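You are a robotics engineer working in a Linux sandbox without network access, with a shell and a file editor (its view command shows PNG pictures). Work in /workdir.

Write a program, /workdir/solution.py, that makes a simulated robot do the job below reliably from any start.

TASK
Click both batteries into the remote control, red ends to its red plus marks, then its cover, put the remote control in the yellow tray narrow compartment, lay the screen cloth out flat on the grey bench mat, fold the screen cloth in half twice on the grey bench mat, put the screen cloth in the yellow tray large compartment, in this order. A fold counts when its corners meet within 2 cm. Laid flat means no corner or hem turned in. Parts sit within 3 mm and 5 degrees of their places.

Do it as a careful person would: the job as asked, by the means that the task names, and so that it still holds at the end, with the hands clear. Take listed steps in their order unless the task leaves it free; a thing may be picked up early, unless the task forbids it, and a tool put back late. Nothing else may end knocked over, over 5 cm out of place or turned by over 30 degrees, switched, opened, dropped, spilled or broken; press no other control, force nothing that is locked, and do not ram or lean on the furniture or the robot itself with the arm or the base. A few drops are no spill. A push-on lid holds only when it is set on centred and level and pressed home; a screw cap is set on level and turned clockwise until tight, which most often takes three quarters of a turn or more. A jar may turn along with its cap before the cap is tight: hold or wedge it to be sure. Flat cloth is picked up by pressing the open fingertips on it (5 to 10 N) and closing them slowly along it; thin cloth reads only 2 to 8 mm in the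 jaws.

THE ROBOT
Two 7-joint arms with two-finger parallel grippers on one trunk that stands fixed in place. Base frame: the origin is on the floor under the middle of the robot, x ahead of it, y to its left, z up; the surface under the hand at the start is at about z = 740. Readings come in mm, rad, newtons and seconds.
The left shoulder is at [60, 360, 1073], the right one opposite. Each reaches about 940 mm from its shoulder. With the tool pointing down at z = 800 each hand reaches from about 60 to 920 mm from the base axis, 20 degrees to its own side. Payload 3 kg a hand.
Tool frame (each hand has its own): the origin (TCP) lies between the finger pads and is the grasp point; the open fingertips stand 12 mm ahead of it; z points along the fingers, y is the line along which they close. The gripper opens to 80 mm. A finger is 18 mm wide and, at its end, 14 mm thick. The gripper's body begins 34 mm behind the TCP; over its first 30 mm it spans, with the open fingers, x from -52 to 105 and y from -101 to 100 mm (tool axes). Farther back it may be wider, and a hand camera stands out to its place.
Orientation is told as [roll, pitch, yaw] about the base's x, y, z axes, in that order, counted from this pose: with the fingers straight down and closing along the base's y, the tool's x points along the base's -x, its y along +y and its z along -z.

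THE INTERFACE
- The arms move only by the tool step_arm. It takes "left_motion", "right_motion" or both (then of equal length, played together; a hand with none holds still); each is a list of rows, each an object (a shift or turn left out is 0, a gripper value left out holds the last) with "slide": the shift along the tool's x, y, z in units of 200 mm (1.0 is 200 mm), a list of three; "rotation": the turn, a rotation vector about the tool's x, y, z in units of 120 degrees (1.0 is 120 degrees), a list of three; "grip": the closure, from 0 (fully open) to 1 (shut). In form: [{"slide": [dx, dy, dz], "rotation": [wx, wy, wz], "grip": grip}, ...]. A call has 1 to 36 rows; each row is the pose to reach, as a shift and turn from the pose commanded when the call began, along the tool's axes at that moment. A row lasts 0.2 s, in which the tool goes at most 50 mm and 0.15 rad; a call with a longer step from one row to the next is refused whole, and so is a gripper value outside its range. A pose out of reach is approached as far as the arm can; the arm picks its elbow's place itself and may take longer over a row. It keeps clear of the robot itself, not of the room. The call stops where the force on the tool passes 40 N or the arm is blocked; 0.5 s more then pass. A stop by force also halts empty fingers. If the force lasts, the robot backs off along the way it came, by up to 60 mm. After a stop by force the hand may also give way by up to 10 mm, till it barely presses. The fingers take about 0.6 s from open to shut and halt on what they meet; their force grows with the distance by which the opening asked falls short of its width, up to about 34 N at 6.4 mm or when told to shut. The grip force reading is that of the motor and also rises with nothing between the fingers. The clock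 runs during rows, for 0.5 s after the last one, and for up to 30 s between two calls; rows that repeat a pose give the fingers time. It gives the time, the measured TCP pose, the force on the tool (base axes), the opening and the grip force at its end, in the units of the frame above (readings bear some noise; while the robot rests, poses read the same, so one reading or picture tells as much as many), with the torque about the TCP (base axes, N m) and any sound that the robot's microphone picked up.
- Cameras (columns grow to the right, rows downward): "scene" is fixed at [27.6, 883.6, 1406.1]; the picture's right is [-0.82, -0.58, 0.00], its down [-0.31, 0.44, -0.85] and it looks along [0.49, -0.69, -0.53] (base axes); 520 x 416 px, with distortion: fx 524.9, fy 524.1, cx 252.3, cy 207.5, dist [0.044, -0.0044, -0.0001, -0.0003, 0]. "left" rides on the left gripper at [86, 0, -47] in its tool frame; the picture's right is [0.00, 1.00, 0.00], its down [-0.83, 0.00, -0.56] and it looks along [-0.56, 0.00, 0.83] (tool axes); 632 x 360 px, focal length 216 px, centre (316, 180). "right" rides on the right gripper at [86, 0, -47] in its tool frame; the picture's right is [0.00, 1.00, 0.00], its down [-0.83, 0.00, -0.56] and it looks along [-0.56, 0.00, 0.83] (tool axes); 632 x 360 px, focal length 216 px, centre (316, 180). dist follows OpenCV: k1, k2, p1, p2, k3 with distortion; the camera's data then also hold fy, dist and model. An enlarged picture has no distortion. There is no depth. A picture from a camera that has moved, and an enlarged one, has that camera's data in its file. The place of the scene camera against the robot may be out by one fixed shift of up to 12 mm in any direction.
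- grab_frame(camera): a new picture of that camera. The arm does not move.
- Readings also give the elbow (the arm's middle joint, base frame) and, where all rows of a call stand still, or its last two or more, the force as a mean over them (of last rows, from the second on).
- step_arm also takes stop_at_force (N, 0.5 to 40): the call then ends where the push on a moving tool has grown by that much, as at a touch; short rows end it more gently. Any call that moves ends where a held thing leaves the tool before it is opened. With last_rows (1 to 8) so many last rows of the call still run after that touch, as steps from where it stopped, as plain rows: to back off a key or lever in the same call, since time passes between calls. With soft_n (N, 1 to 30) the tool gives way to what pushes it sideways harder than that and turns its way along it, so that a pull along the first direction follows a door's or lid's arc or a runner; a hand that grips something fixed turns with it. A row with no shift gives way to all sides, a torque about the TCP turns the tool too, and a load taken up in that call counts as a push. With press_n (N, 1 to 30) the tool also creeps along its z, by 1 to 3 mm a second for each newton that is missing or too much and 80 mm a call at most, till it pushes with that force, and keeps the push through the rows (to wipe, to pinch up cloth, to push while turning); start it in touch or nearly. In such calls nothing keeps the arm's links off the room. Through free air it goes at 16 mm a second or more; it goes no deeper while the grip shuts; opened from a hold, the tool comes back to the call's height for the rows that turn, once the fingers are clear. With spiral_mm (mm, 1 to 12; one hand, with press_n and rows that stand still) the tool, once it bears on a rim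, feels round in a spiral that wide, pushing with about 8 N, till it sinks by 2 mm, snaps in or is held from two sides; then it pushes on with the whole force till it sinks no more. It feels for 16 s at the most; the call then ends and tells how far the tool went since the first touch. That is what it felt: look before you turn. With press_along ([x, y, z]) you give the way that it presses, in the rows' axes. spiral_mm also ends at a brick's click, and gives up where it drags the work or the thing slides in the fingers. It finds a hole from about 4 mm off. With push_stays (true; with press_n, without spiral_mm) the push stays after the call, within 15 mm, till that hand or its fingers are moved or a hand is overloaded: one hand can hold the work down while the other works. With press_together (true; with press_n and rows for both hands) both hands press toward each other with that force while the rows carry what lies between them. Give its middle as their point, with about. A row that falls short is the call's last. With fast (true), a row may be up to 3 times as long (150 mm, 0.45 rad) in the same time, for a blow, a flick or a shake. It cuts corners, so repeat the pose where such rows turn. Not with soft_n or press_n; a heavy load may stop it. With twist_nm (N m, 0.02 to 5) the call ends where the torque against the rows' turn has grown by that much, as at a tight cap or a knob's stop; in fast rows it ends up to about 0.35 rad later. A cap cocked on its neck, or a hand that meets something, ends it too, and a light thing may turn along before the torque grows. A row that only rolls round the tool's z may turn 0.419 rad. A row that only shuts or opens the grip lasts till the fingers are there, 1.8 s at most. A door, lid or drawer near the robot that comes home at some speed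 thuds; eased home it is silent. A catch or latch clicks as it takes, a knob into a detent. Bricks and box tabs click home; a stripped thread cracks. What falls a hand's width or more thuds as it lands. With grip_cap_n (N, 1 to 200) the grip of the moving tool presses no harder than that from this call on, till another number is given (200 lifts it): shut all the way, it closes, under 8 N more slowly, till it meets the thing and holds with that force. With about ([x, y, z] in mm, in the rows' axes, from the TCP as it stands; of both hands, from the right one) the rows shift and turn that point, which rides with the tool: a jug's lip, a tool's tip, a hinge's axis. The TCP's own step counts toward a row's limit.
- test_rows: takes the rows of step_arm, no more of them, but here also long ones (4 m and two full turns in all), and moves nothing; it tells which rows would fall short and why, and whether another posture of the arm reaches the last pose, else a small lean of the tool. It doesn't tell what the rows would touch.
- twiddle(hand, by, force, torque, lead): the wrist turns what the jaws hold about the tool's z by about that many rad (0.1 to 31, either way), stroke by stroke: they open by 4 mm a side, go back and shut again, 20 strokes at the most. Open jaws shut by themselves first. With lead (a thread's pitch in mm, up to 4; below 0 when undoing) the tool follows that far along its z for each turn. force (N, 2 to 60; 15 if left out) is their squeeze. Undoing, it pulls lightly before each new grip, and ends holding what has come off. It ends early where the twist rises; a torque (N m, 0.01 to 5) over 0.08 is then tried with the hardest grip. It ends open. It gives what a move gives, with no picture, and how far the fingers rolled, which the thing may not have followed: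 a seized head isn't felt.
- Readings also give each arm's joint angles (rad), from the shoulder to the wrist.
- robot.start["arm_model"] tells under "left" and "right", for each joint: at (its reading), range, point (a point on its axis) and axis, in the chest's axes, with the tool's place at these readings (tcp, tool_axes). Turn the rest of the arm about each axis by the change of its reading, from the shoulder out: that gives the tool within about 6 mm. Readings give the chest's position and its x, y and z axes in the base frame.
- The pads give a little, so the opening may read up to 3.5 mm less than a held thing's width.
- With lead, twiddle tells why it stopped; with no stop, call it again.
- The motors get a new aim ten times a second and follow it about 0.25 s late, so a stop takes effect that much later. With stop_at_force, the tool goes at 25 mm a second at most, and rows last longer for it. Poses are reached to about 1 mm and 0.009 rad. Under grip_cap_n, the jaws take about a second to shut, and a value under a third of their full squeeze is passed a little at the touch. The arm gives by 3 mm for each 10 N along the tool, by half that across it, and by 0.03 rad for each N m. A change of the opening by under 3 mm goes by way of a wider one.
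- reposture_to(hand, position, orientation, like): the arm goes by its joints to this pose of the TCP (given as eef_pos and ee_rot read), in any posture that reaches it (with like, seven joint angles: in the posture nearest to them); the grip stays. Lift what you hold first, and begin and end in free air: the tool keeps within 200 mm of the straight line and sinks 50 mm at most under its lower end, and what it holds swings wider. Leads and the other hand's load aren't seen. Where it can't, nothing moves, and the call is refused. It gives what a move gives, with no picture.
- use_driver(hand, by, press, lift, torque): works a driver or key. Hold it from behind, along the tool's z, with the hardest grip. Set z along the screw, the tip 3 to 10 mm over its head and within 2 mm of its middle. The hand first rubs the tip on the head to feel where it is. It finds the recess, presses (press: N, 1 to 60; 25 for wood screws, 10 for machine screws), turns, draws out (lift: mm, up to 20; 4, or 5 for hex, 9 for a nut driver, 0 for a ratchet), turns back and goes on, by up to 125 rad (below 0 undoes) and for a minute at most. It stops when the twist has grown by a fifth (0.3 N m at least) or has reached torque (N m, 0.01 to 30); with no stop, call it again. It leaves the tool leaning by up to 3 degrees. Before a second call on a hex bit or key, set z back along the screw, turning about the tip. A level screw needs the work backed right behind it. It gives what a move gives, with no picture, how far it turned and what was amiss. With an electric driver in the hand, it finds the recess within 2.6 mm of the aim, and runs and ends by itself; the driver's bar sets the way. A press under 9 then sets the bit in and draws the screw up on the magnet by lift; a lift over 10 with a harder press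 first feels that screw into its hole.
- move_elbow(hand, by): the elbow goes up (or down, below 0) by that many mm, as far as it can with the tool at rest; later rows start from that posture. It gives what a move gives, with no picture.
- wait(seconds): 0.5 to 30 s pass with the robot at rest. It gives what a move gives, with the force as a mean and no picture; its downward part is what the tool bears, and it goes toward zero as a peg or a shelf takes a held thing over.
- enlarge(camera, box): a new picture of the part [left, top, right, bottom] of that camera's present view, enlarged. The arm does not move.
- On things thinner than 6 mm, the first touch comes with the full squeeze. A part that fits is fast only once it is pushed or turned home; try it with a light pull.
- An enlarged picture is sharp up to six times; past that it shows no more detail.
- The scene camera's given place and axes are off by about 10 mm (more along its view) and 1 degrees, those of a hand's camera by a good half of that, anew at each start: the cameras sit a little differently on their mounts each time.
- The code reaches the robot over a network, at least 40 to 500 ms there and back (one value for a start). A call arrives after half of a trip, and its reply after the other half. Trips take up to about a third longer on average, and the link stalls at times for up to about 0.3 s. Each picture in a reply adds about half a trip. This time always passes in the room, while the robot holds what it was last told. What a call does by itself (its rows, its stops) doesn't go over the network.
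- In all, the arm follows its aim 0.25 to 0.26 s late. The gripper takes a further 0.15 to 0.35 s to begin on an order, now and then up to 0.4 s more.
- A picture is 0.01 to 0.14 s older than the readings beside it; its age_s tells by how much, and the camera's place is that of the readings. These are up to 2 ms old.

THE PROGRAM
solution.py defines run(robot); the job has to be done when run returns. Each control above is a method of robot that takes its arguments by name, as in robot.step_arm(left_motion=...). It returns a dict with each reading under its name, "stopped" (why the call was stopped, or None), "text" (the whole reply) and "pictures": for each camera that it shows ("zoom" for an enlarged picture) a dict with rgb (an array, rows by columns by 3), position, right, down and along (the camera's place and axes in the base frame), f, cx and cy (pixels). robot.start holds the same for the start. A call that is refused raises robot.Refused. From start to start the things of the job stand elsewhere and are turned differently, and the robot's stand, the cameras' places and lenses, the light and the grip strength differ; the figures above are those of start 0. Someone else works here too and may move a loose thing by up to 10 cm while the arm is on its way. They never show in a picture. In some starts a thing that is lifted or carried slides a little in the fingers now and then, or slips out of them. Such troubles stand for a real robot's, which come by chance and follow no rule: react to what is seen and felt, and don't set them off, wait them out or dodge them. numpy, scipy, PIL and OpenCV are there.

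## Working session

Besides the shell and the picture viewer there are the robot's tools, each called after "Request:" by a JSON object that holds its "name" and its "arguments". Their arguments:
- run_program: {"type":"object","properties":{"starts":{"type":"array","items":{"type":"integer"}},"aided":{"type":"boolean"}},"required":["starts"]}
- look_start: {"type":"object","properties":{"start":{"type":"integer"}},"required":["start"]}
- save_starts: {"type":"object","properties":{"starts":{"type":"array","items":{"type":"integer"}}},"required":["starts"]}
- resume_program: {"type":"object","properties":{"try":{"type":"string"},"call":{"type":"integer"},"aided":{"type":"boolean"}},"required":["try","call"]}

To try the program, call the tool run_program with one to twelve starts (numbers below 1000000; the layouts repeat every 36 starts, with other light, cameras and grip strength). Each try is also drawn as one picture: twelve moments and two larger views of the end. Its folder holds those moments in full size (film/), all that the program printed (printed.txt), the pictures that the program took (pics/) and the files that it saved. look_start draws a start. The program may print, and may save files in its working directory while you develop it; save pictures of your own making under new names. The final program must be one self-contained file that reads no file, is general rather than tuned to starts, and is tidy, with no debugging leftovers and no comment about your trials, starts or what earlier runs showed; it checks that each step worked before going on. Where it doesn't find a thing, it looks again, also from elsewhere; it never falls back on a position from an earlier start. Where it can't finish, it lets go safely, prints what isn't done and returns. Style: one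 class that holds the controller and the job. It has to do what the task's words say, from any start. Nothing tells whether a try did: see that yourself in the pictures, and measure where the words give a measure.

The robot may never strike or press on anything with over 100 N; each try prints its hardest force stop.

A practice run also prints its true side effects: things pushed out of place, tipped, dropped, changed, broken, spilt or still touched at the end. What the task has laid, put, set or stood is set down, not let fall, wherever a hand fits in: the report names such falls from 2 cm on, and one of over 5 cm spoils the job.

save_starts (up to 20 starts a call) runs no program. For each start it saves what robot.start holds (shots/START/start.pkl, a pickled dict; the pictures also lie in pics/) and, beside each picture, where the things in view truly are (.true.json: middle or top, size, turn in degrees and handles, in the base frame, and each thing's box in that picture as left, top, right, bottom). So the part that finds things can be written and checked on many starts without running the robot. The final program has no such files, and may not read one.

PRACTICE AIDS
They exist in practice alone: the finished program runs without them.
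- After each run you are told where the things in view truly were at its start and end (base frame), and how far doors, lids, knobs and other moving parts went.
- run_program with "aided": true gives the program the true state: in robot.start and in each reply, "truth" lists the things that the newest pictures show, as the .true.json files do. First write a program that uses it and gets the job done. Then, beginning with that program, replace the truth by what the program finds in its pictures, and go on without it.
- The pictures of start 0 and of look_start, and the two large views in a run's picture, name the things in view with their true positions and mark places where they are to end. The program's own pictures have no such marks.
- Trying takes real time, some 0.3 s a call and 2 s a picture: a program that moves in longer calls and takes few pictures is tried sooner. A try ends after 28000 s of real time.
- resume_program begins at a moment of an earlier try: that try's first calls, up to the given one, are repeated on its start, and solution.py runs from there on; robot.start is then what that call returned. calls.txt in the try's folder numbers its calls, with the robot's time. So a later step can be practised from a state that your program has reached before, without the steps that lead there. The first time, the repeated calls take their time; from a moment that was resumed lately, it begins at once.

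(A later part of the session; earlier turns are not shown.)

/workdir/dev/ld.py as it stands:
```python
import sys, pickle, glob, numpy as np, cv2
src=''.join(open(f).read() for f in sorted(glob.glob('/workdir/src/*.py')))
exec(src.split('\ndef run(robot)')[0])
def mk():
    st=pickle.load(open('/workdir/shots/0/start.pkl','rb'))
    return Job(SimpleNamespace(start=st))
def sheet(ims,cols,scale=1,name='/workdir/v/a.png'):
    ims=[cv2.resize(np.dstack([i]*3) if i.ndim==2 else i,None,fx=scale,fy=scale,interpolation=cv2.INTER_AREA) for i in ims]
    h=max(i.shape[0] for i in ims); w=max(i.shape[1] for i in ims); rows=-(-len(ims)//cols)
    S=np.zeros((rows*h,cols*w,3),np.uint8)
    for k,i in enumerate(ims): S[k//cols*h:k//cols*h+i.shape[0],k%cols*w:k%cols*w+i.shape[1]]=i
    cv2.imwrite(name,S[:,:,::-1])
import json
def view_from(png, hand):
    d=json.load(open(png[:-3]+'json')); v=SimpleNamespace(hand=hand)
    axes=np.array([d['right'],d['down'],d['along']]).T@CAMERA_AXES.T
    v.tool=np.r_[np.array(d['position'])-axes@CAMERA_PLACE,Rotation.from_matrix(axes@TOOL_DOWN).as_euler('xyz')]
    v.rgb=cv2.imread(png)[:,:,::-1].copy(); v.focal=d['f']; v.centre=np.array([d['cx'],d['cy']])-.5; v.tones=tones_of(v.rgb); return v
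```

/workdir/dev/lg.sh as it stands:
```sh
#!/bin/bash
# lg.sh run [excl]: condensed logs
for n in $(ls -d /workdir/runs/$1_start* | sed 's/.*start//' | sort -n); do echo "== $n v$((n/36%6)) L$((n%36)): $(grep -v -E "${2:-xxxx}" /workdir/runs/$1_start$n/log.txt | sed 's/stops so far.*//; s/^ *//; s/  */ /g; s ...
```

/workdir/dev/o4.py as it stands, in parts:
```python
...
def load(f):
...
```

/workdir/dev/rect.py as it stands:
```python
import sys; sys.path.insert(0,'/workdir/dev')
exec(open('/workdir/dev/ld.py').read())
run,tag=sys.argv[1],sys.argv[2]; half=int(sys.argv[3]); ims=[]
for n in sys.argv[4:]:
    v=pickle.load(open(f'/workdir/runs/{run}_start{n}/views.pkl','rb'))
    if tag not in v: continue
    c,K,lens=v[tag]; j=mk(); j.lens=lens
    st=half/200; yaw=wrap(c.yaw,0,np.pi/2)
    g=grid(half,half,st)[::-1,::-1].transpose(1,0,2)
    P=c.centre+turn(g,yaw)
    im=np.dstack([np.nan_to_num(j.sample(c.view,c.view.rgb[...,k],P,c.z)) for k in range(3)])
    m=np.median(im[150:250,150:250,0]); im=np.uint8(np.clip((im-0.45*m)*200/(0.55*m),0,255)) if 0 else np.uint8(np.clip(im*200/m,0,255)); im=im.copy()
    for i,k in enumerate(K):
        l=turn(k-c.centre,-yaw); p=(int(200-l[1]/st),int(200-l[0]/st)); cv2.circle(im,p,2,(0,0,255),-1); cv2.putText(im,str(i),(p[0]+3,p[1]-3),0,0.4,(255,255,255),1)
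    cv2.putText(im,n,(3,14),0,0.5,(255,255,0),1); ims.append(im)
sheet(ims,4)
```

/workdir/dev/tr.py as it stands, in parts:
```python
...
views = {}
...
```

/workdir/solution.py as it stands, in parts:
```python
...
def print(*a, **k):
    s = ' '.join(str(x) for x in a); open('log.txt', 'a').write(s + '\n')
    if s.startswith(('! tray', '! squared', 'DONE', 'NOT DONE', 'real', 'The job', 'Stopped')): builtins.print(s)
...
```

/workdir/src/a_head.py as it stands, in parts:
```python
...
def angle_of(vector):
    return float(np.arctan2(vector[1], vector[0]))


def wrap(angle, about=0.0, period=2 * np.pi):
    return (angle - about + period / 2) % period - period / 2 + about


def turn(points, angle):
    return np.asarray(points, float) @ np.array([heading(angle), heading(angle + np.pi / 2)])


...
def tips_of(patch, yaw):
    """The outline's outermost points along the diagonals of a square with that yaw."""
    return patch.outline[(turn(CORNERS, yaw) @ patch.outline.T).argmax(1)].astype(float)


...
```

View /workdir/v/a.png

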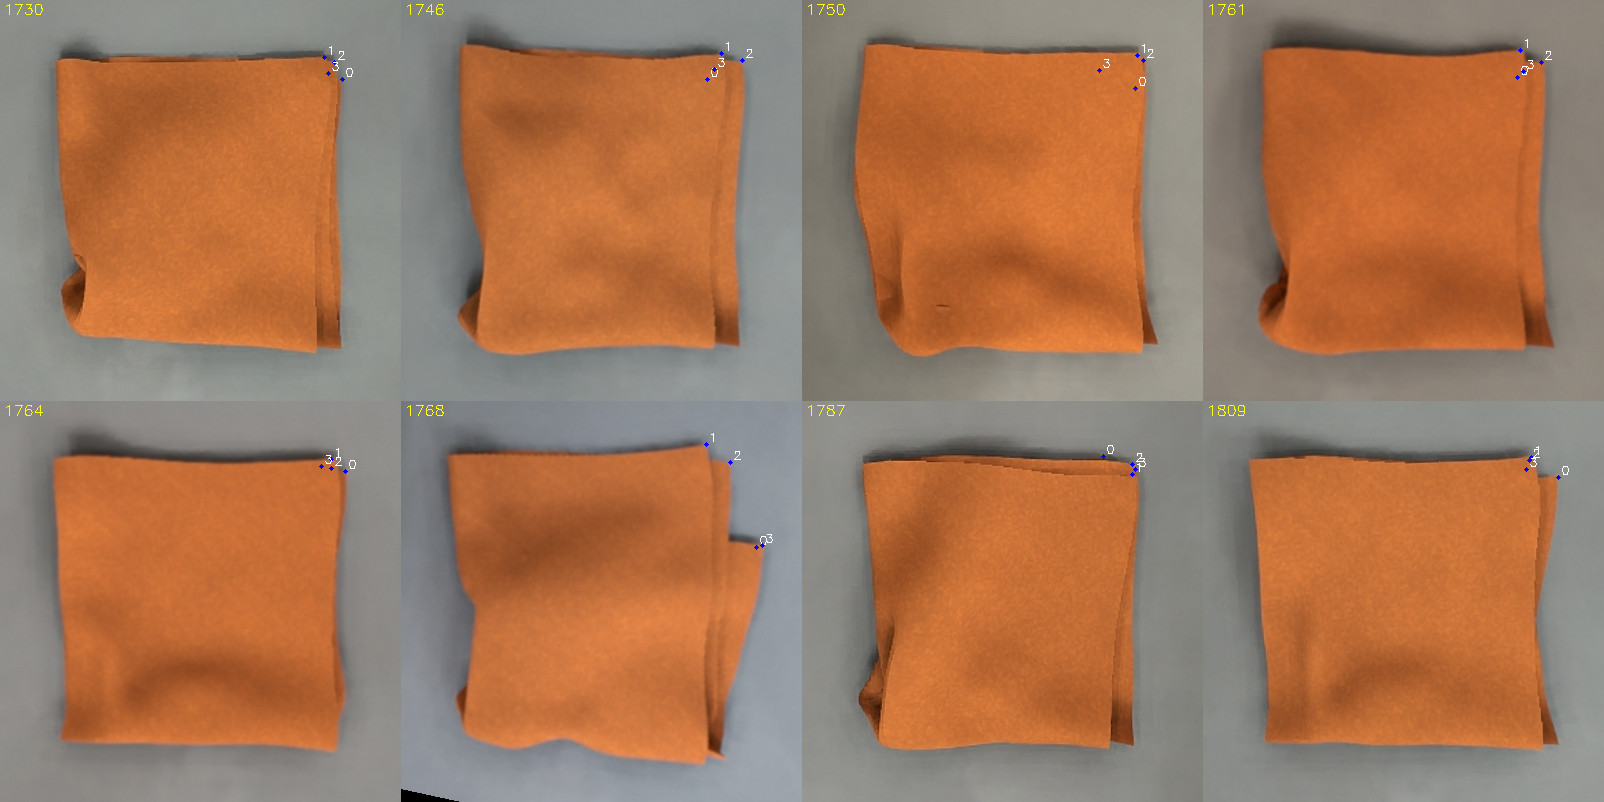

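```bash
cd /workdir; cat > /tmp/a.py <<'E'
exec(open('/workdir/dev/ld.py').read())
ims=[]
for n in (1730,1746,1750,1761,1764,1768,1787,1809):
    v=pickle.load(open(f'/workdir/runs/059_start{n}/views.pkl','rb'))
    im=v['2low'][0].rgb[150:360,156:476].copy(); cv2.putText(im,str(n),(3,14),0,0.5,(255,255,0),1); ims.append(im)
sheet(ims,4,1.25)
E
python3 /tmp/a.py; grep -n -A12 'second_fold' runs/059_start1764/log.txt | head -20; sed -n '/^2[0-9][0-9]/p' runs/059_start1764/calls.txt | head -3; head -5 runs/059_start1764/calls.txt
```

```text
33:#264 second_fold t544 r783
34-  bare_margin 12.0 
35-  NOTE 271 stopped in row 5 (left hand): the held thing left the tool; the commanded pose is now the measured one
36-  shut 3.1/28 1.5/26 
37-  low (-148 -31) (-134 -28) (140 27) (142 31) [3.1, 1.5]
38-! quarter (3 -7) (-5 5) (-1 0) (2 3) max 14 [160. 164.]
39-#286 square_up t582 r894
40-  straddle 26 z752.4 F2.5 
41-  HARD 292 {'left_motion': 9} stopped in row 2 (left hand): the 
42-! squared (3 -2) (-4 7) (-1 -3) (3 -2) max 12 [161. 157.]
43-#299 carry_cloth t603 r930
44-  straddle 31 z752.5 F2.2 
45-  shut 6.1/28 
200 411.8 s step_arm
201 416.0 s step_arm
202 417.8 s step_arm
1 2.0 s step_arm
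2 2.1 s grab_frame
3 2.4 s grab_frame
4 2.6 s enlarge
5 6.3 s step_arm
```

View /workdir/v/a.png

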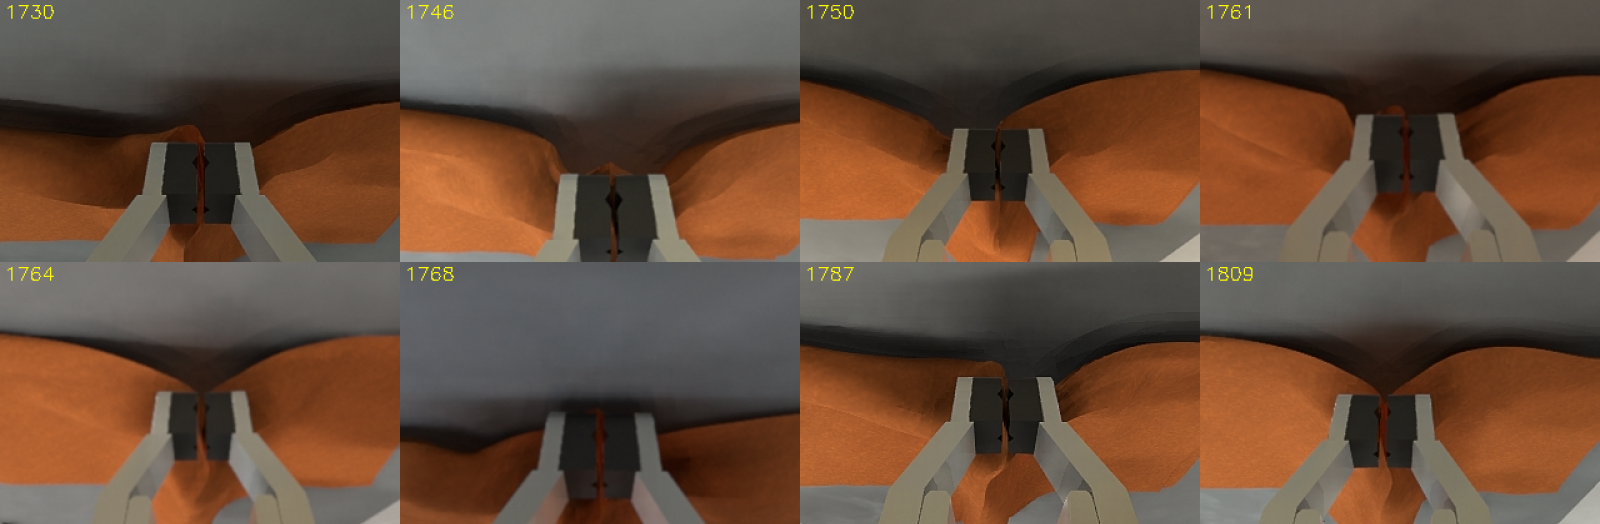

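```bash
cd /workdir; cat > /tmp/a.py <<'E'
exec(open('/workdir/dev/ld.py').read())
for n in (1730,1746,1750,1761,1764,1768,1787,1809):
    v=pickle.load(open(f'/workdir/runs/059_start{n}/views.pkl','rb'))
    c,K,lens=v['strip']; tips=tips_of(c,wrap(c.yaw,0,np.pi)); yaw=angle_of(tips[1]-tips[3])
    L=lambda p:turn(np.array(p)[...,:2]-K.mean(0),-yaw).round(0)
    F=v['flat']; 
    print(n,'spine',L(v['2low'][0].tool),'hem',L(v['2low'][1].tool),'tips',L(tips).astype(int).tolist(),'K',L(K).astype(int).tolist(), 'yaw %.0f'%np.degrees(yaw), c.centre.round())
E
python3 /tmp/a.py; python3 dev/rect.py 059 strip 180 1730 1746 1750 1761 1764 1768 1787 1809; grep -A8 'second_fold' runs/059_start1809/log.txt | cut -c1-120| head -12;  ls dev; cat dev/k7.py 2>/dev/null | head -60
```

```text
1730 spine [ 11. 151.] hem [  3. -10.] tips [[168, 155], [163, 0], [-157, 158], [-164, 0]] K [[-163, -2], [160, -3], [163, -2], [-159, 7]] yaw 5 [502.  53.]
1746 spine [ 10. 150.] hem [ 2. -9.] tips [[168, 153], [164, 1], [-156, 158], [-164, 1]] K [[-165, 1], [155, -4], [166, -1], [-156, 4]] yaw -3 [545. 110.]
1750 spine [ 13. 146.] hem [  6. -15.] tips [[165, 156], [166, -1], [-153, 154], [-163, -1]] K [[-165, 0], [157, -3], [165, -3], [-157, 5]] yaw 9 [516. 231.]
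1761 spine [ 10. 148.] hem [  2. -13.] tips [[165, 154], [164, 0], [-158, 156], [-167, 0]] K [[-167, 0], [156, -3], [166, -2], [-155, 5]] yaw 3 [542.  58.]
1764 spine [ 12. 146.] hem [  4. -10.] tips [[167, 153], [163, 0], [-153, 154], [-163, 0]] K [[-165, -1], [159, -3], [164, -1], [-158, 5]] yaw 13 [503. 107.]
1768 spine [ 12. 146.] hem [  5. -13.] tips [[165, 154], [163, 0], [-154, 157], [-163, 0]] K [[-164, -1], [159, -2], [163, -4], [-158, 7]] yaw 7 [507.  93.]
1787 spine [ 11. 147.] hem [  3. -16.] tips [[166, 151], [163, -1], [-154, 156], [-166, -1]] K [[-165, 0], [157, -4], [164, -2], [-157, 7]] yaw -7 [448.  48.]
1809 spine [ 15. 148.] hem [  6. -13.] tips [[170, 151], [164, -1], [-152, 156], [-161, -1]] K [[-165, -2], [159, -3], [164, -1], [-159, 6]] yaw 1 [538.  82.]
#188 second_fold t314 r518
  bare_margin 9.0 
  shut 2.9/35 2.4/37 
  low (-145 0) (-134 4) (141 -2) (139 -2) [2.9, 2.4]
! quarter (4 -13) (-5 3) (-1 5) (2 6) max 19 [162. 164.]
#210 square_up t349 r643
  HARD 213 {'left_motion': 3} stopped in row 3 (left hand): the 
  straddle 23 z753.2 F1.0 
! squared (2 -2) (-4 4) (-3 -4) (4 2) max 9 [158. 162.]
ba0.py
ba1.py
ba2.py
base.py
build.sh
cl.py
cx.py
d1.py
e1.py
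e10.py
e11.py
e12.py
e13.py
e14.py
e15.py
e16.py
e2.py
e3.py
e4.py
e5.py
e6.py
e7.py
e8.py
e9.py
ed.py
f1.py
k1.py
kk.py
lay.py
lay2.py
lay3.py
ld.py
lg.sh
mot.py
o1.py
o2.py
o3.py
o4.py
o5.py
o6.py
o7.py
o8.py
o9.py
p1.py
p2.py
p3.py
plan.py
rec.py
rect.py
s1.py
s2.py
s3.py
sheet.py
t1.py
t2.py
t3.py
t4.py
t5.py
t6.py
t7.py
t8.py
tile.py
tr.py
```

View /workdir/v/a.png

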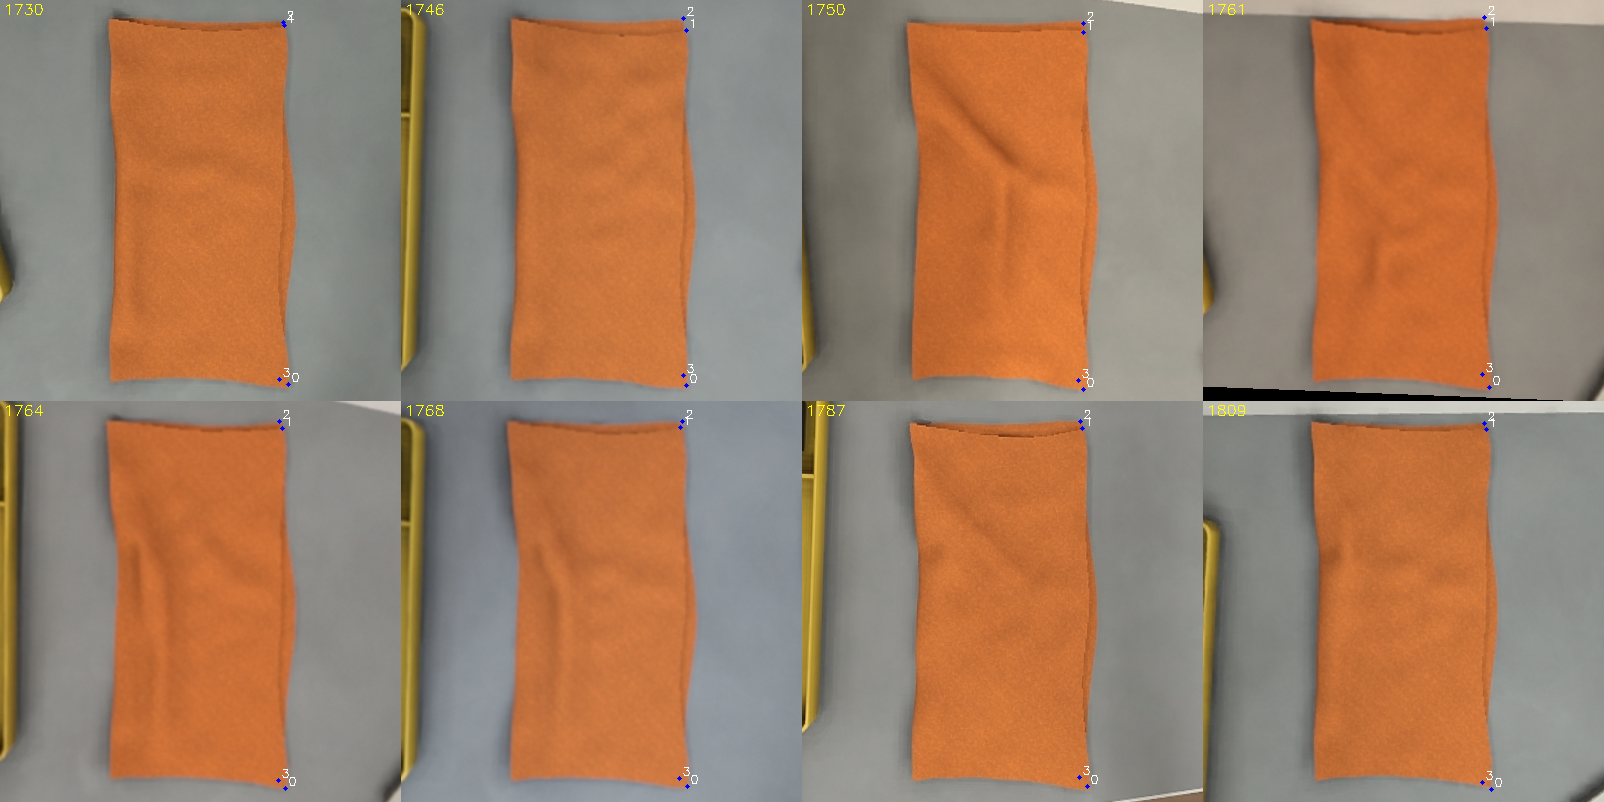

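```bash
cd /workdir; nproc; for d in runs/059*; do echo "$d $(stat -c %y $d/solution.py | cut -c12-19) $(stat -c %y $d/log.txt | cut -c12-19) $(grep '^#' $d/log.txt | awk '{print substr($2,1,7), $NF}' | tr '\n' ' ')"; done
```

```text
2
runs/059_start1730 04:39:58 04:58:11 fit_bat r69 fit_cov r193 stow_re r244 make_ro r326 lay_fla r372 first_f r518 second_ r673 square_ r855 carry_c r909 restore r1019 withdra r1092 
runs/059_start1746 04:39:58 04:55:03 fit_bat r69 fit_cov r200 stow_re r255 make_ro r333 lay_fla r396 first_f r527 second_ r614 square_ r708 carry_c r766 restore r875 withdra r904 
runs/059_start1750 04:39:59 04:58:02 fit_bat r71 fit_cov r335 stow_re r536 make_ro r618 lay_fla r649 first_f r720 second_ r801 square_ r906 carry_c r950 restore r1038 withdra r1081 
runs/059_start1761 04:40:57 05:05:20 fit_bat r67 fit_cov r251 stow_re r802 make_ro r878 lay_fla r951 first_f r1045 second_ r1151 square_ r1252 carry_c r1317 restore r1417 withdra r1462 
runs/059_start1764 04:40:54 04:58:09 fit_bat r62 fit_cov r277 stow_re r532 make_ro r605 lay_fla r615 first_f r687 second_ r783 square_ r894 carry_c r930 restore r1035 withdra r1035 
runs/059_start1768 04:40:55 05:01:55 fit_bat r67 fit_cov r181 stow_re r601 make_ro r676 lay_fla r707 first_f r790 second_ r947 square_ r1077 carry_c r1124 restore r1228 withdra r1256 
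runs/059_start1787 04:40:55 04:56:57 fit_bat r76 fit_cov r218 stow_re r289 make_ro r380 lay_fla r430 first_f r509 second_ r603 square_ r793 carry_c r831 restore r933 withdra r960 
runs/059_start1795 04:39:58 04:47:31 fit_bat r72 withdra r451 
runs/059_start1809 04:39:56 04:53:41 fit_bat r72 fit_cov r193 stow_re r243 make_ro r329 lay_fla r360 first_f r441 second_ r518 square_ r643 carry_c r681 restore r783 withdra r823 
runs/059_start1816 04:40:54 04:53:02 fit_bat r62 withdra r726 
runs/059_start1821 04:39:57 04:47:35 fit_bat r71 withdra r455 
runs/059_start1827 04:40:55 04:54:25 fit_bat r89 withdra r809 
```

```bash
cd /workdir; cat dev/kk.py | head -40; for r in 049 050 051 052 053 057; do echo "## $r"; bash dev/lg.sh $r 'NOTE|HARD|flat|^#|real|is_|pull|tray|squared|site' 44 | cut -c1-260; done | head -90
```

```text
def corners(j): return np.array(j.robot.truth['screen cloth'][0]['own_corners'])
fmt = lambda L: ' '.join('(%d %d)' % tuple(d) for d in np.round(L))
def gaps(j, tag):
    K = corners(j)[:, :2]; yaw = wrap(j.cloth.yaw, 0, np.pi / 2)
    if tag == 'strip': L = turn(K - K[0], -yaw); print('!', tag, fmt([L[3], L[2] - L[1]]))
    elif tag != 'flat':
        yaw = wrap(j.cloth.yaw + np.pi / 4, angle_of(K.mean(0) - j.cloth.centre), np.pi / 2)
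        print('!', tag, fmt(turn(K[[0, 3, 2, 1]] - K.mean(0), -yaw)), 'max', round(max(np.linalg.norm(a - b) for a in K for b in K)), 'adj', round(np.linalg.norm(K - np.roll(K, 1, 0), axis=1).max()))
    views[tag] = (j.cloth, K, j.lens)
views = {}
def peek(j, k, tag, way, middle):
    if k == '1' or tag in ('before', 930, 865, 955) or (k, tag) in (('2', 900), ('2', 'pinched'), ('2', 762)): return
    if tag == 'low': views[k + 'low'] = [j.picture(h) for h in HANDS]
    elif tag in ('pinched', 'over'): eye(j, 'right' if k == 'c' else 'left')
    else: scene(j, np.r_[middle, 870 if tag == 'hang' else 790], 190)
    K = corners(j); D = turn((K[[0, 3, 2, 1]] - K.mean(0))[:, :2], -angle_of(way))
    print('  c' + k, tag, fmt(D), K[[0, 3, 2, 1], 2] - 740 if tag in ('hang', 'over') else '', [j.opening(h) for h in HANDS])
def run(robot):
    t0 = time.time(); robot = Rec(robot); j = Job(robot)
    try:
        j.survey(); room, site = j.cloth_site(j.board); print(' site', round(room), site.centre.round(), round(np.degrees(site.yaw)))
        c = j.lay_flat(site); gaps(j, 'flat')
        j.first_fold(c); c = j.see_cloth(); gaps(j, 'strip'); print('  call', len(robot.log) - 1); yaw = wrap(c.yaw, 0, np.pi)
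        (j.turn_over if V['conv'] else j.second_fold)(c); c = j.see_cloth(140); gaps(j, 'quarter'); print('  call', len(robot.log) - 1)
        lead = lambda c: wrap(c.yaw + np.pi / 4, yaw - (0.75 if V['conv'] else 0.25) * np.pi, np.pi / 2)
        j.square_up(c, lead(c)); c = j.see_cloth(140); gaps(j, 'squared'); print('  call', len(robot.log) - 1)
        j.stow_cloth(c, lead(c)); j.cloth = j.in_tray(LARGE); c = j.see_cloth(140); gaps(j, 'tray'); print('DONE', turn(c.centre - j.in_tray(LARGE).centre, -j.tray.yaw).round(), round(np.degrees(wrap(c.yaw - j.tray.yaw, 0, np.pi / 2))), round(time.time() - t0))
    except Unfinished as e: print('NOT DONE', e)
    pickle.dump(views, open('views.pkl', 'wb'))
## 049
== 438 v0 L6: mat [480. 162.5] 0.18|board [ 445.1 -264. ] 270.2 0.17|lens left [ 0.7 0.8 -2.4 0.6 -1.2 0.7] (arra|lens right [ 4.4 -4.1 2.2 0.3 1.9 0.5] (arra|mat [480. 162.5] 0.2|board [ 439.1 -264.7] 270.5 0.17|! pinch 2.4/36 2.8/28|laid [2.4, 2.4] []|! stri
== 449 v0 L17: mat [485. 220.] 0.13|board [ 511. -170.2] 192.2 0.1|lens left [-0.8 -4.8 5.2 -3.2 0.1 1.5] (arra|lens right [ 4.2 -0.1 -4.4 0.4 0.9 1.3] (arr|mat [480. 210.] 0.21|board [ 511.7 -164.9] 191.9 0.21|! pinch 2.4/28 3.1/27|laid [2.4, 2.8] []|! strip 
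== 484 v1 L16: mat [477.5 100. ] 0.19|board [ 412.3 -309.9] 91.0 0.13|lens left [ 5.4 2. -8.9 0.5 0.6 -1. ] (array|lens right [-3.1 2.9 8.6 1.5 1.7 0.7] (array|mat [480. 110.] 0.21|board [ 410.3 -298.6] 91.3 0.22|! pinch 2.8/6 2.8/10|! pinch 2.9/11 2.8/13|! pi
== 487 v1 L19: mat [485. 107.5] 0.19|board [ 504.4 -248.8] 161.6 0.16|lens left [-3.5 3.2 1.5 2.4 -0.3 -0. ] (arra|lens right [ 3. 5.6 1.3 0.1 -0.1 -0.6] (arra|mat [480. 110.] 0.21|board [ 501.1 -243.5] 161.6 0.22|! pinch 2.4/26 2.2/26|laid [2.4, 2.2] []|! str
== 528 v2 L24: mat [477.5 112.5] 0.13|board [ 458.5 -212.2] 15.7 0.25|lens left [ 1.4 -1.9 6.1 -0.9 1. -1.6] (arra|lens right [-4.9 -1.2 1.2 -0.2 -0.8 -2.4] (a|mat [480. 110.] 0.22|board [ 463.8 -215.5] 16.3 0.21|! pinch 2.1/26 0.0/15|! pinch 2.4/26|laid [2.1,
== 531 v2 L27: mat [475. 125.] 0.11|mat [487.5 122.5] 0.09|mat [470. 130.] 0.12|mat [475. 120.] 0.13|board [ 383.9 -308.4] 173.6 0.13|lens left [-0. -1.5 12.8 -2. -1.2 -0.2] (arr|lens right [-6. -0.8 9.8 -0. -1.1 -1.2] (arr|mat [480. 110.] 0.19|board [ 383.9 -
== 565 v3 L25: mat [477.5 110. ] 0.13|board [ 456.8 -232.8] 152.5 0.25|lens left [ 0.9 2.8 1. -1.5 -0.1 -1.7] (arra|lens right [ 0.3 1.3 4.4 1.3 0.1 -1.7] (arra|mat [480. 110.] 0.22|board [ 452.1 -232.1] 153.1 0.2|! pinch 2.6/31 0.0/10|! pinch 2.2/38|laid [2.6
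== 575 v3 L35: mat [475. 110.] 0.13|board [ 443. -267.7] 15.2 0.21|lens left [-2.4 0. 2.6 -0.5 0.4 -0.6] (array|lens right [-0.5 -1. 4.6 -1.8 1. 1.3] (array|mat [480. 110.] 0.2|board [ 445. -265.] 14.7 0.22|! pinch 2.9/13 2.5/24|! pinch 2.5/13 2.5/24|! pinch 2
== 579 v4 L3: mat [487.5 102.5] 0.16|board [ 479.2 -185.8] 7.2 0.25|lens left [ 7.3 -3.1 -12.8 -0. 1. -0.3] (arr|lens right [-0.6 -0.7 2.9 -0.2 -1.4 -0.4] (a|mat [480. 110.] 0.22|board [ 479.2 -189.1] 7.2 0.24|! pinch 3.5/6 6.6/4|! pinch 3.1/21 4.3/5|! pinch 3
== 607 v4 L31: mat [477.5 17.5] 0.13|board [ 413.8 -386.3] 237.7 0.2|lens left [-4.9 -6.8 -5.5 1.4 -0.6 -1.7] (ar|lens right [ 1.1 2.3 4.4 0.4 -0.3 -1. ] (arr|mat [480. 10.] 0.21|board [ 411.1 -384.3] 237.7 0.17|! pinch 2.6/29 2.2/28|laid [2.6, 2.2] ['|! strip
== 623 v5 L11: mat [487.5 112.5] 0.16|board [ 375.7 -188.5] 352.0 0.1|lens left [ 0. -1.4 1.6 1.8 -3.4 0.2] (array|lens right [ 9.2 2.9 -2. 0. -0.5 -0.6] (arra|mat [482.5 112.5] 0.21|board [ 369.7 -185.9] 352.6 0.1|! pinch 2.8/10 3.0/8|! pinch 2.6/14 2.7/12|! 
== 647 v5 L35: mat [487.5 110. ] 0.18|board [ 449.9 -268.3] 14.5 0.24|lens left [ 2.3 3.1 1. 2.5 -1. -0.8] (array(|lens right [ 1.9 -0.5 5. 0.2 0.5 0.4] (array|mat [480. 110.] 0.2|board [ 445.2 -267. ] 14.8 0.18|! pinch 2.5/30 2.9/9|! pinch 2.5/30 2.5/13|! pin
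## 050
== 438 v0 L6: ! start (-58 -88) (-83 -74) (-85 -72) (-58 -|! corner (-20, 0) 3 z 757.2 [1.1, 0.2, 3.0] |! corner (0, -12) 3 z 757.5 [1.0, 0.1, 2.9] |! corner (0, 15) 3 z 757.5 [0.0, -1.9, 2.5] |! corner (15, 0) 3 z 757.6 [-1.5, -0.3, 4.3]|! corner (-15, 0) 1.5
## 051
== 664 v0 L16: mat [472.5 107.5] 0.15|board [ 408.2 -302.2] 91.0 0.18|lens left [ 0.2 3.4 -0.5 -3.3 -1.5 -2.1] (ar|lens right [-6.6 1.5 2.5 1.5 -0.2 0.4] (arra|mat [480. 110.] 0.21|board [ 410.9 -299.5] 91.3 0.24|pinch 2.9/8 2.8/6|pinch 2.6/11 2.2/11|pinch 2.7
== 673 v0 L25: mat [475. 115.] 0.17|board [ 446.6 -232.5] 152.8 0.11|lens left [-0.4 0.3 0.1 -0.3 -2. -1.3] (arra|lens right [ 6.6 -2. -11.8 -0.8 1.3 -1.4] (a|mat [480. 110.] 0.19|board [ 453.3 -232.5] 153.3 0.24|pinch 3.0/13 2.9/3|pinch 2.9/13 2.6/8|pinch 2.4
== 711 v1 L27: mat [475. 112.5] 0.15|mat [480. 112.5] 0.1|mat [475. 112.5] 0.16|mat [475. 112.5] 0.15|board [ 382.3 -302.1] 173.3 0.11|lens left [-5.2 -0.8 1.4 0.5 0.1 0.5] (array|lens right [ 6.9 -2.5 -7.1 0.1 0.8 -1.3] (ar|mat [480. 110.] 0.19|board [ 384.3 
== 715 v1 L31: mat [482.5 20. ] 0.15|board [ 417. -379.5] 238.3 0.11|lens left [-0.3 1.2 -2.8 0.1 -1.2 0.5] (arra|lens right [ 9.1 -3.9 -3.5 0.9 0. 1.1] (arra|mat [480. 10.] 0.19|board [ 410.3 -385.5] 237.7 0.21|pinch 2.4/26 12.5/2|pinch 2.4/26 2.5/10|pinch 2.
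== 723 v2 L3: mat [482.5 115. ] 0.16|board [ 477. -188.1] 6.9 0.1|lens left [ 1.8 2.8 6.4 -0.3 2. -1.6] (array|lens right [ 2.8 0.8 -4.9 -0.2 -1.6 -1.3] (a|mat [480. 110.] 0.23|board [ 479. -188.1] 6.9 0.22|pinch 2.5/11 3.1/10|pinch 2.8/14 2.9/13|pinch 2.7/16 
== 726 v2 L6: mat [477.5 177.5] 0.11|board [ 440.6 -264.3] 270.2 0.12|lens left [-12. -1. 8.8 -2.9 -1.1 0.6] (arra|lens right [ 3.1 0. -8.5 2.9 -0.6 -1.1] (arr|mat [480. 160.] 0.19|board [ 438.6 -263. ] 270.2 0.22|pinch 2.6/26 2.6/26|f1 pinched [ 26. 13. -20. 
== 767 v3 L11: mat [472.5 112.5] 0.17|board [ 361. -182.8] 172.2 0.12|lens left [-2.4 -1.5 -4.7 0.2 3.9 -2.6] (arr|lens right [-6. 0.2 -5.1 -0.2 -0.7 -0.7] (ar|mat [480. 112.5] 0.21|board [ 367.6 -184.1] 172.2 0.13|pinch 7.1/13 2.7/22|pinch 2.6/22 2.7/22|f1 pi
== 775 v3 L19: mat [475. 115.] 0.16|board [ 496.7 -240.9] 341.5 0.25|lens left [-4.7 -3.2 1.1 0.9 -0.2 -0.7] (arr|lens right [-2.7 -1.8 1.9 -0.2 -0.3 -2.1] (a|mat [480. 110.] 0.23|board [ 499.4 -242.9] 342.0 0.23|pinch 2.5/33 3.0/7|pinch 2.5/32 2.8/11|pinch 2.
== 809 v4 L17: mat [487.5 200. ] 0.14|board [ 510.2 -166.5] 192.5 0.24|lens left [ 5.5 -0.3 -1.4 3.3 0.5 -2. ] (arr|lens right [-3.2 1.4 0.5 -0.3 0.7 1.4] (arra|mat [477.5 207.5] 0.2|board [ 513.5 -164.5] 191.9 0.21|pinch 2.3/38 2.6/39|f1 pinched [ 22. 17. -22
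== 827 v4 L35: mat [487.5 115. ] 0.11|board [ 440. -272.6] 15.2 0.11|lens left [-4.1 -1.1 10. -0.3 0.8 -0.3] (arr|lens right [ 7.1 2.5 -15.3 -0.9 -0.2 0.5] (a|mat [482.5 110. ] 0.19|board [ 444.6 -268. ] 14.9 0.12|pinch 2.6/25 2.5/25|f1 pinched [ 25. 16. -21. 
== 852 v5 L24: mat [487.5 110. ] 0.14|board [ 469.5 -218.2] 16.6 0.11|lens left [-4.4 -1.8 7.1 2.1 -1.3 -2.1] (arr|lens right [ 4.3 3.6 0.2 1. -1.5 2.2] (array|mat [480. 110.] 0.19|board [ 464.2 -214.9] 16.0 0.2|pinch 9.2/2 2.5/12|pinch 6.0/4 2.3/21|pinch 4.1/
== 863 v5 L35: mat [482.5 110. ] 0.14|board [ 445.3 -268.1] 195.2 0.18|lens left [-1.9 -4.9 11.1 2.8 -0.1 0.2] (arr|lens right [ 1.8 -0.8 7.5 -2.2 -0.1 1.4] (ar|mat [480. 110.] 0.2|board [ 445.3 -266.8] 194.8 0.21|pinch 4.4/7 3.8/5|pinch 3.4/5 3.1/6|pinch 2.5/
## 052
== 870 v0 L6: mat [480. 175.] 0.14|board [ 433.7 -264. ] 270.6 0.23|lens left [-2.1 0.2 7.6 1.2 -2.3 -2.7] (arra|lens right [-5.2 1.3 3.4 -0.8 -1.2 -0.4] (ar|mat [480. 160.] 0.22|board [ 439. -264.] 270.6 0.18|pinch 2.4/24 2.7/24|f1 pinched [ 24. 18. -17. -21.
== 899 v0 L35: mat [470. 107.5] 0.17|board [ 444.1 -269.7] 14.6 0.24|lens left [-0.4 7.8 -3.6 -2.3 0.5 -0.5] (arr|lens right [-1. 2.7 6. -0.9 0.2 -0.1] (array|mat [480. 112.5] 0.19|board [ 444.8 -265. ] 14.6 0.2|pinch 12.4/23 2.5/26|f1 pinched [ 21. 22. -25. -
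== 903 v1 L3: mat [480. 107.5] 0.2|board [ 476.5 -189.5] 6.4 0.12|lens left [-0. 5.2 -1.4 -0.8 -1.7 -0.7] (arr|lens right [-10. 3. 9. -0.4 -1.1 -2.6] (arra|mat [482.5 110. ] 0.22|board [ 479.2 -187.5] 7.3 0.2|pinch 11.2/27 2.6/12|pinch 11.2/27 2.5/13|pinch 11.
== 916 v1 L16: mat [475. 120.] 0.12|board [ 410.2 -304.5] 91.6 0.24|lens left [ 1.7 -3.8 7.5 2.1 -0.5 1.2] (arra|lens right [ 2.1 4.6 1.8 -2.9 0.2 1.5] (arra|mat [480. 110.] 0.21|board [ 412.2 -297.8] 91.3 0.2|pinch 2.8/8 3.2/5|pinch 2.8/10 3.0/8|pinch 2.8/10 
== 953 v2 L17: mat [482.5 230. ] 0.14|board [ 506.8 -171.7] 191.0 0.12|lens left [-0.6 -7. 2.4 1.6 -2.5 -0.5] (arra|lens right [-8.3 4.4 8.2 -0.2 0.2 -0.9] (arr|mat [482.5 212.5] 0.19|board [ 511.5 -166.4] 191.9 0.15|pinch 2.3/37 2.6/37|f1 pinched [ 20. 20. -2
== 963 v2 L27: mat [472.5 120. ] 0.17|mat [475. 120.] 0.11|mat [472.5 122.5] 0.16|mat [475. 117.5] 0.13|board [ 375.4 -296.6] 173.7 0.12|lens left [-2.8 -3.2 5.1 -0.7 -1.1 0.3] (arr|lens right [ 0.4 -4.8 -8.3 -1.6 -1.4 -1. ] (|mat [480. 110.] 0.18|board [ 386.
== 983 v3 L11: mat [477.5 107.5] 0.13|board [ 367.6 -180.6] 171.8 0.11|lens left [ 2.1 -3.3 -9. -1.5 2.4 1.3] (arra|lens right [-5.7 -0.2 10.3 -0.5 -0.2 -1.5] (|mat [480. 110.] 0.21|board [ 368.9 -184.6] 172.4 0.14|pinch 2.4/34 2.5/34|f1 pinched [ 24. 19. -21.
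== 996 v3 L24: mat [485. 110.] 0.14|board [ 466.2 -214.1] 16.7 0.25|lens left [-6.7 3.7 5.3 1.9 -0.4 2.4] (array|lens right [-2. -1.9 4.1 1.5 0.1 2.1] (array|mat [480. 110.] 0.23|board [ 464.2 -214.8] 16.1 0.19|pinch 2.7/25 2.8/25|f1 pinched [ 21. 17. -19. -20
== 1014 v4 L6: mat [472.5 172.5] 0.17|board [ 431.5 -262.3] 90.9 0.23|lens left [-5.5 -3.9 6.7 0.2 -0. -0.9] (arra|lens right [-2. -1.2 -0.4 -2.8 -0.6 0.6] (ar|mat [480. 160.] 0.21|board [ 438.8 -264.3] 90.9 0.16|pinch 2.5/23 2.9/10|pinch 2.5/23 2.8/22|f1 pinc
== 1027 v4 L19: mat [475. 92.5] 0.13|board [ 498.4 -244.3] 161.8 0.22|lens left [ 4.5 9.9 -9.9 0.7 -0.4 0.2] (arra|lens right [-1.3 -2.6 5.7 -2.5 1.4 -0.1] (ar|mat [480. 110.] 0.21|board [ 501.1 -243. ] 161.8 0.22|pinch 2.6/40 2.3/40|f1 pinched [ 23. 18. -20. 
== 1069 v5 L25: mat [477.5 105. ] 0.18|board [ 457.2 -235.7] 153.3 0.23|lens left [-2.6 5.9 -2.4 0.2 -0. 0.9] (array|lens right [ 2. -0.4 1.8 0.4 1.4 1.6] (array|mat [480. 110.] 0.22|board [ 453.2 -232.4] 152.8 0.23|pinch 2.8/9 3.1/12|pinch 2.6/12 2.6/13|pinch
== 1079 v5 L35: mat [475. 112.5] 0.13|board [ 446.8 -274.9] 15.1 0.11|lens left [-7.5 -8.4 3.3 1.6 -0. -1.1] (arra|lens right [ 10.5 3.4 -12. 0.4 0.7 1.2] (arr|mat [480. 110.] 0.2|board [ 445.5 -266.9] 14.8 0.2|pinch 2.8/31 2.6/34|f1 pinched [ 21. 23. -29. -19
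## 053
== 1086 v0 L6: mat [480. 172.5] 0.16|board [ 437.7 -264.9] 91.0 0.25|lens left [-1.2 -2.8 14. 0.6 0.5 -0.6] (arra|lens right [ 0.2 3. 3.3 -1.1 -1.9 0.4] (arra|mat [480. 160.] 0.23|board [ 438.4 -264.9] 90.7 0.23|pinch 2.8/22 2.7/7|pinch 2.8/22 2.5/22|laid [2.6
== 1115 v0 L35: mat [475. 117.5] 0.13|board [ 444.4 -263.2] 193.8 0.11|lens left [-3.4 5.4 0.3 -0.4 -0.8 -0.1] (arr|lens right [ 3.9 0.5 -6.1 0.8 -3. -3.5] (arr|mat [480. 110.] 0.2|board [ 445.7 -267.2] 194.6 0.2|pinch 2.8/27 2.7/27|laid [2.8, 2.7] []|! strip 
== 1119 v1 L3: mat [477.5 112.5] 0.16|board [ 468.5 -184.7] 6.9 0.24|lens left [ 2.2 -0.7 4.6 -1.6 -0.2 -0.7] (ar|lens right [-5.5 -2.5 -2.8 -2.1 -0.1 0.6] (a|mat [480. 110.] 0.23|board [ 478.5 -187.4] 6.9 0.21|pinch 2.6/10 3.3/12|pinch 2.7/7 2.9/7|pinch 2.4/1
== 1132 v1 L16: mat [477.5 122.5] 0.13|board [ 404.8 -299.1] 91.2 0.18|lens left [-4. -1.8 5.8 1.7 -1.7 -0.5] (arra|lens right [-6.2 5.1 6.4 -0.8 -3.1 0. ] (arr|mat [477.5 110. ] 0.21|board [ 410.1 -297.8] 91.2 0.19|pinch 2.7/8 2.4/33|pinch 2.7/14 2.4/33|pinch
== 1169 v2 L17: mat [475. 215.] 0.13|board [ 509.7 -167.2] 191.5 0.22|lens left [-6. -0.9 3.9 1.1 0.8 -0.3] (array|lens right [-0.5 1. 1.2 -1.6 0.7 -1.3] (arra|mat [480. 210.] 0.22|board [ 512.4 -165.2] 191.8 0.17|pinch 2.4/40 2.3/40|laid [2.4, 2.3] []|! strip
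== 1179 v2 L27: mat [482.5 100. ] 0.13|mat [482.5 105. ] 0.1|mat [482.5 100. ] 0.14|mat [472.5 102.5] 0.12|board [ 381.3 -310.3] 173.5 0.13|lens left [-0.1 1.5 -2. 1.5 2.2 -1.6] (array|lens right [-8.4 -0.7 4.5 -0.1 0. -0.7] (arr|mat [480. 110.] 0.16|board [ 3
== 1199 v3 L11: mat [482.5 112.5] 0.14|board [ 364.8 -185.1] 172.7 0.11|lens left [ 1.2 -4.5 1.7 1. 0.3 1.2] (array(|lens right [ 0.8 -0.1 -1.3 -2.3 0.2 0.9] (ar|mat [480. 110.] 0.21|board [ 368.8 -184.4] 172.4 0.11|pinch 2.5/19 2.7/11|pinch 2.5/20 2.9/13|pinc
== 1212 v3 L24: mat [477.5 110. ] 0.14|board [ 464.4 -215.1] 16.6 0.22|lens left [-5.7 1.3 -1.4 1.3 1.3 2.5] (array|lens right [-0. 1.2 0.5 0.5 -0.6 1.5] (array|mat [480. 110.] 0.22|board [ 463.1 -214.4] 16.3 0.21|pinch 2.5/26 2.5/26|laid [2.5, 2.5] []|! strip
== 1243 v4 L19: mat [482.5 102.5] 0.18|board [ 499.8 -242.8] 341.5 0.13|lens left [ 5.3 0.2 -4.2 -2.7 1.3 -0.5] (arr|lens right [ 0.6 2.6 -1.6 1. -1.3 -0.1] (arr|mat [480. 110.] 0.22|board [ 500.5 -243.5] 341.5 0.23|pinch 2.9/10 2.2/22|pinch 2.9/10 2.2/22|pinc
== 1259 v4 L35: mat [470. 125.] 0.13|board [ 446.8 -270.2] 14.6 0.12|lens left [-1.5 -1.9 0.3 -2.7 -2. -1.4] (arr|lens right [ 1.3 2. -1.5 1.7 0.2 -0.2] (arra|mat [480. 110.] 0.19|board [ 445.5 -267.5] 14.6 0.23|pinch 2.2/36 2.7/32|laid [2.2, 2.7] []|! strip (
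== 1263 v5 L3: mat [477.5 110. ] 0.18|board [ 485.4 -195.8] 7.3 0.1|lens left [-0.1 -4.1 7.2 -0.6 -0.9 -0.1] (ar|lens right [ 5. 1.8 -9.8 1.3 1.2 0.3] (array|mat [480. 110.] 0.23|board [ 478.7 -188.5] 7.0 0.23|pinch 2.5/26 2.5/25|laid [2.5, 2.8] []|! strip (6 
== 1285 v5 L25: mat [482.5 102.5] 0.16|board [ 457.3 -240.2] 153.1 0.25|lens left [-0.1 0.4 0. -0.3 -1.3 2.2] (array|lens right [-0.4 5.8 3.6 1.1 1.1 0.7] (array|mat [480. 110.] 0.23|board [ 454. -231.5] 153.1 0.23|pinch 4.4/3 4.8/4|pinch 2.9/4 3.2/7|pinch 2.6
## 057
== 1302 v0 L6: mat [480. 180.] 0.15|board [ 440. -267.5] 270.9 0.24|lens left [-7. -2.3 6.5 -1. -3.1 -0.8] (arra|lens right [-0.8 -1. 3.7 0.4 1.3 1.4] (array|mat [480. 160.] 0.21|board [ 438.7 -264.8] 270.5 0.22|pinch 2.7/11 2.7/13|pinch 2.5/15 2.9/15|pinch 2.
== 1312 v0 L16: mat [482.5 122.5] 0.1|board [ 411.7 -290. ] 91.4 0.19|lens left [-6.1 -4.1 6.1 -0.9 -1.4 -0.5] (ar|lens right [-2.6 -3.5 1. 1.1 -2.9 0.8] (arra|mat [480. 110.] 0.2|board [ 411. -298.7] 91.1 0.22|pinch 3.2/6 2.5/31|pinch 2.7/11 2.5/31|pinch 2.7/
== 1359 v1 L27: mat [477.5 105. ] 0.12|mat [477.5 107.5] 0.1|mat [477.5 105. ] 0.12|mat [472.5 107.5] 0.12|board [ 380.7 -306.7] 174.8 0.11|lens left [ 3.8 0.7 -6.9 -0.1 -0.4 -1.2] (ar|lens right [ 0.9 0.5 -4.5 -1.2 0.1 2.7] (arr|mat [480. 110.] 0.19|board [ 3
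== 1367 v1 L35: mat [487.5 107.5] 0.16|board [ 437.3 -270.1] 194.3 0.12|lens left [ 8. 2.7 1.3 -0.1 -0.5 0.6] (array|lens right [-2.1 2.3 -6.6 -1.5 0.8 -1.4] (ar|mat [480. 110.] 0.2|board [ 446. -266.8] 194.6 0.22|pinch 2.8/9 2.7/10|pinch 2.8/12 2.9/12|pinch 2
== 1371 v2 L3: mat [485. 112.5] 0.18|board [ 478.7 -187.8] 6.3 0.11|lens left [ 4.7 0.8 -5.4 0.1 0.1 1.6] (array|lens right [ 3.2 -1.8 -0.3 -1. 0.2 -1.9] (ar|mat [482.5 110. ] 0.22|board [ 480. -188.5] 6.9 0.15|pinch 2.4/33 2.7/34|laid [2.4, 2.7] []|! strip (7
== 1379 v2 L11: mat [475. 112.5] 0.11|board [ 362.6 -180.2] 351.8 0.16|lens left [-1.9 1.4 7.3 -1.1 -0.7 -2.6] (arr|lens right [-12.3 -1.9 1.4 3. -0.5 -1.9] (ar|mat [480. 110.] 0.2|board [ 368. -184.9] 352.4 0.13|pinch 3.0/8 2.9/10|pinch 2.8/12 2.3/12|pinch 2.
== 1421 v3 L17: mat [490. 222.5] 0.12|board [ 515.1 -158.7] 192.2 0.13|lens left [-0.3 -1. 9.2 0.2 -0.8 0.3] (array|lens right [ 2. -6. 12.7 -3.2 -0.2 0.8] (arr|mat [480. 210.] 0.22|board [ 513.8 -165.4] 191.8 0.16|pinch 3.0/16 2.9/10|pinch 3.0/16 2.8/12|pinch
== 1423 v3 L19: mat [480. 110.] 0.19|board [ 501.7 -244.3] 342.1 0.23|lens left [10.2 -1.7 -3.4 -1.5 -0.9 -0.4] (a|lens right [ 0.4 2.1 1.1 -0. -0.8 0.9] (arra|mat [480. 110.] 0.23|board [ 500.4 -243.6] 341.8 0.21|pinch 3.1/5 2.6/21|pinch 3.0/7 2.6/21|pinch 3.
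== 1464 v4 L24: mat [485. 115.] 0.21|board [ 461.6 -212.9] 15.7 0.1|lens left [ 0.7 -5.6 -2.7 1.3 -1.1 -0.3] (ar|lens right [ 3.3 -0.3 -4. -0.7 -0.3 -2.5] (a|mat [482.5 110. ] 0.22|board [ 465.6 -215.6] 16.6 0.21|pinch 2.6/11 2.6/12|pinch 2.8/14 2.8/13|pinch 2
== 1465 v4 L25: mat [482.5 112.5] 0.13|board [ 455.6 -232.6] 153.0 0.1|lens left [-1.1 -0.6 2.1 -1.2 -0.7 -2.6] (ar|lens right [ 3.6 1. -3.4 1.6 0.2 -0.8] (arra|mat [480. 112.5] 0.22|board [ 454.3 -231.9] 153.0 0.21|pinch 2.6/30 2.0/36|laid [2.6, 2.0] []|! str
== 1482 v5 L6: mat [482.5 160. ] 0.14|board [ 446.4 -266. ] 90.8 0.1|lens left [1.1 0.7 2.9 0.5 0. 0.6] (array([1|lens right [-2.6 -1.2 12.5 1.6 1.1 1.8] (arr|mat [480. 160.] 0.21|board [ 439.1 -264.7] 90.5 0.19|pinch 3.1/11 2.4/32|pinch 2.6/32 2.4/32|laid [2.
== 1507 v5 L31: mat [482.5 5. ] 0.13|board [ 409.2 -387. ] 238.2 0.12|lens left [ 2.1 5.2 0.3 0. 0.2 -1.3] (array(|lens right [-7.9 -1.7 12.6 -0.9 -1.2 0.3] (a|mat [480. 10.] 0.2|board [ 410.5 -385.7] 237.9 0.18|pinch 2.4/32 2.6/33|laid [2.4, 2.6] ['|! strip (
```

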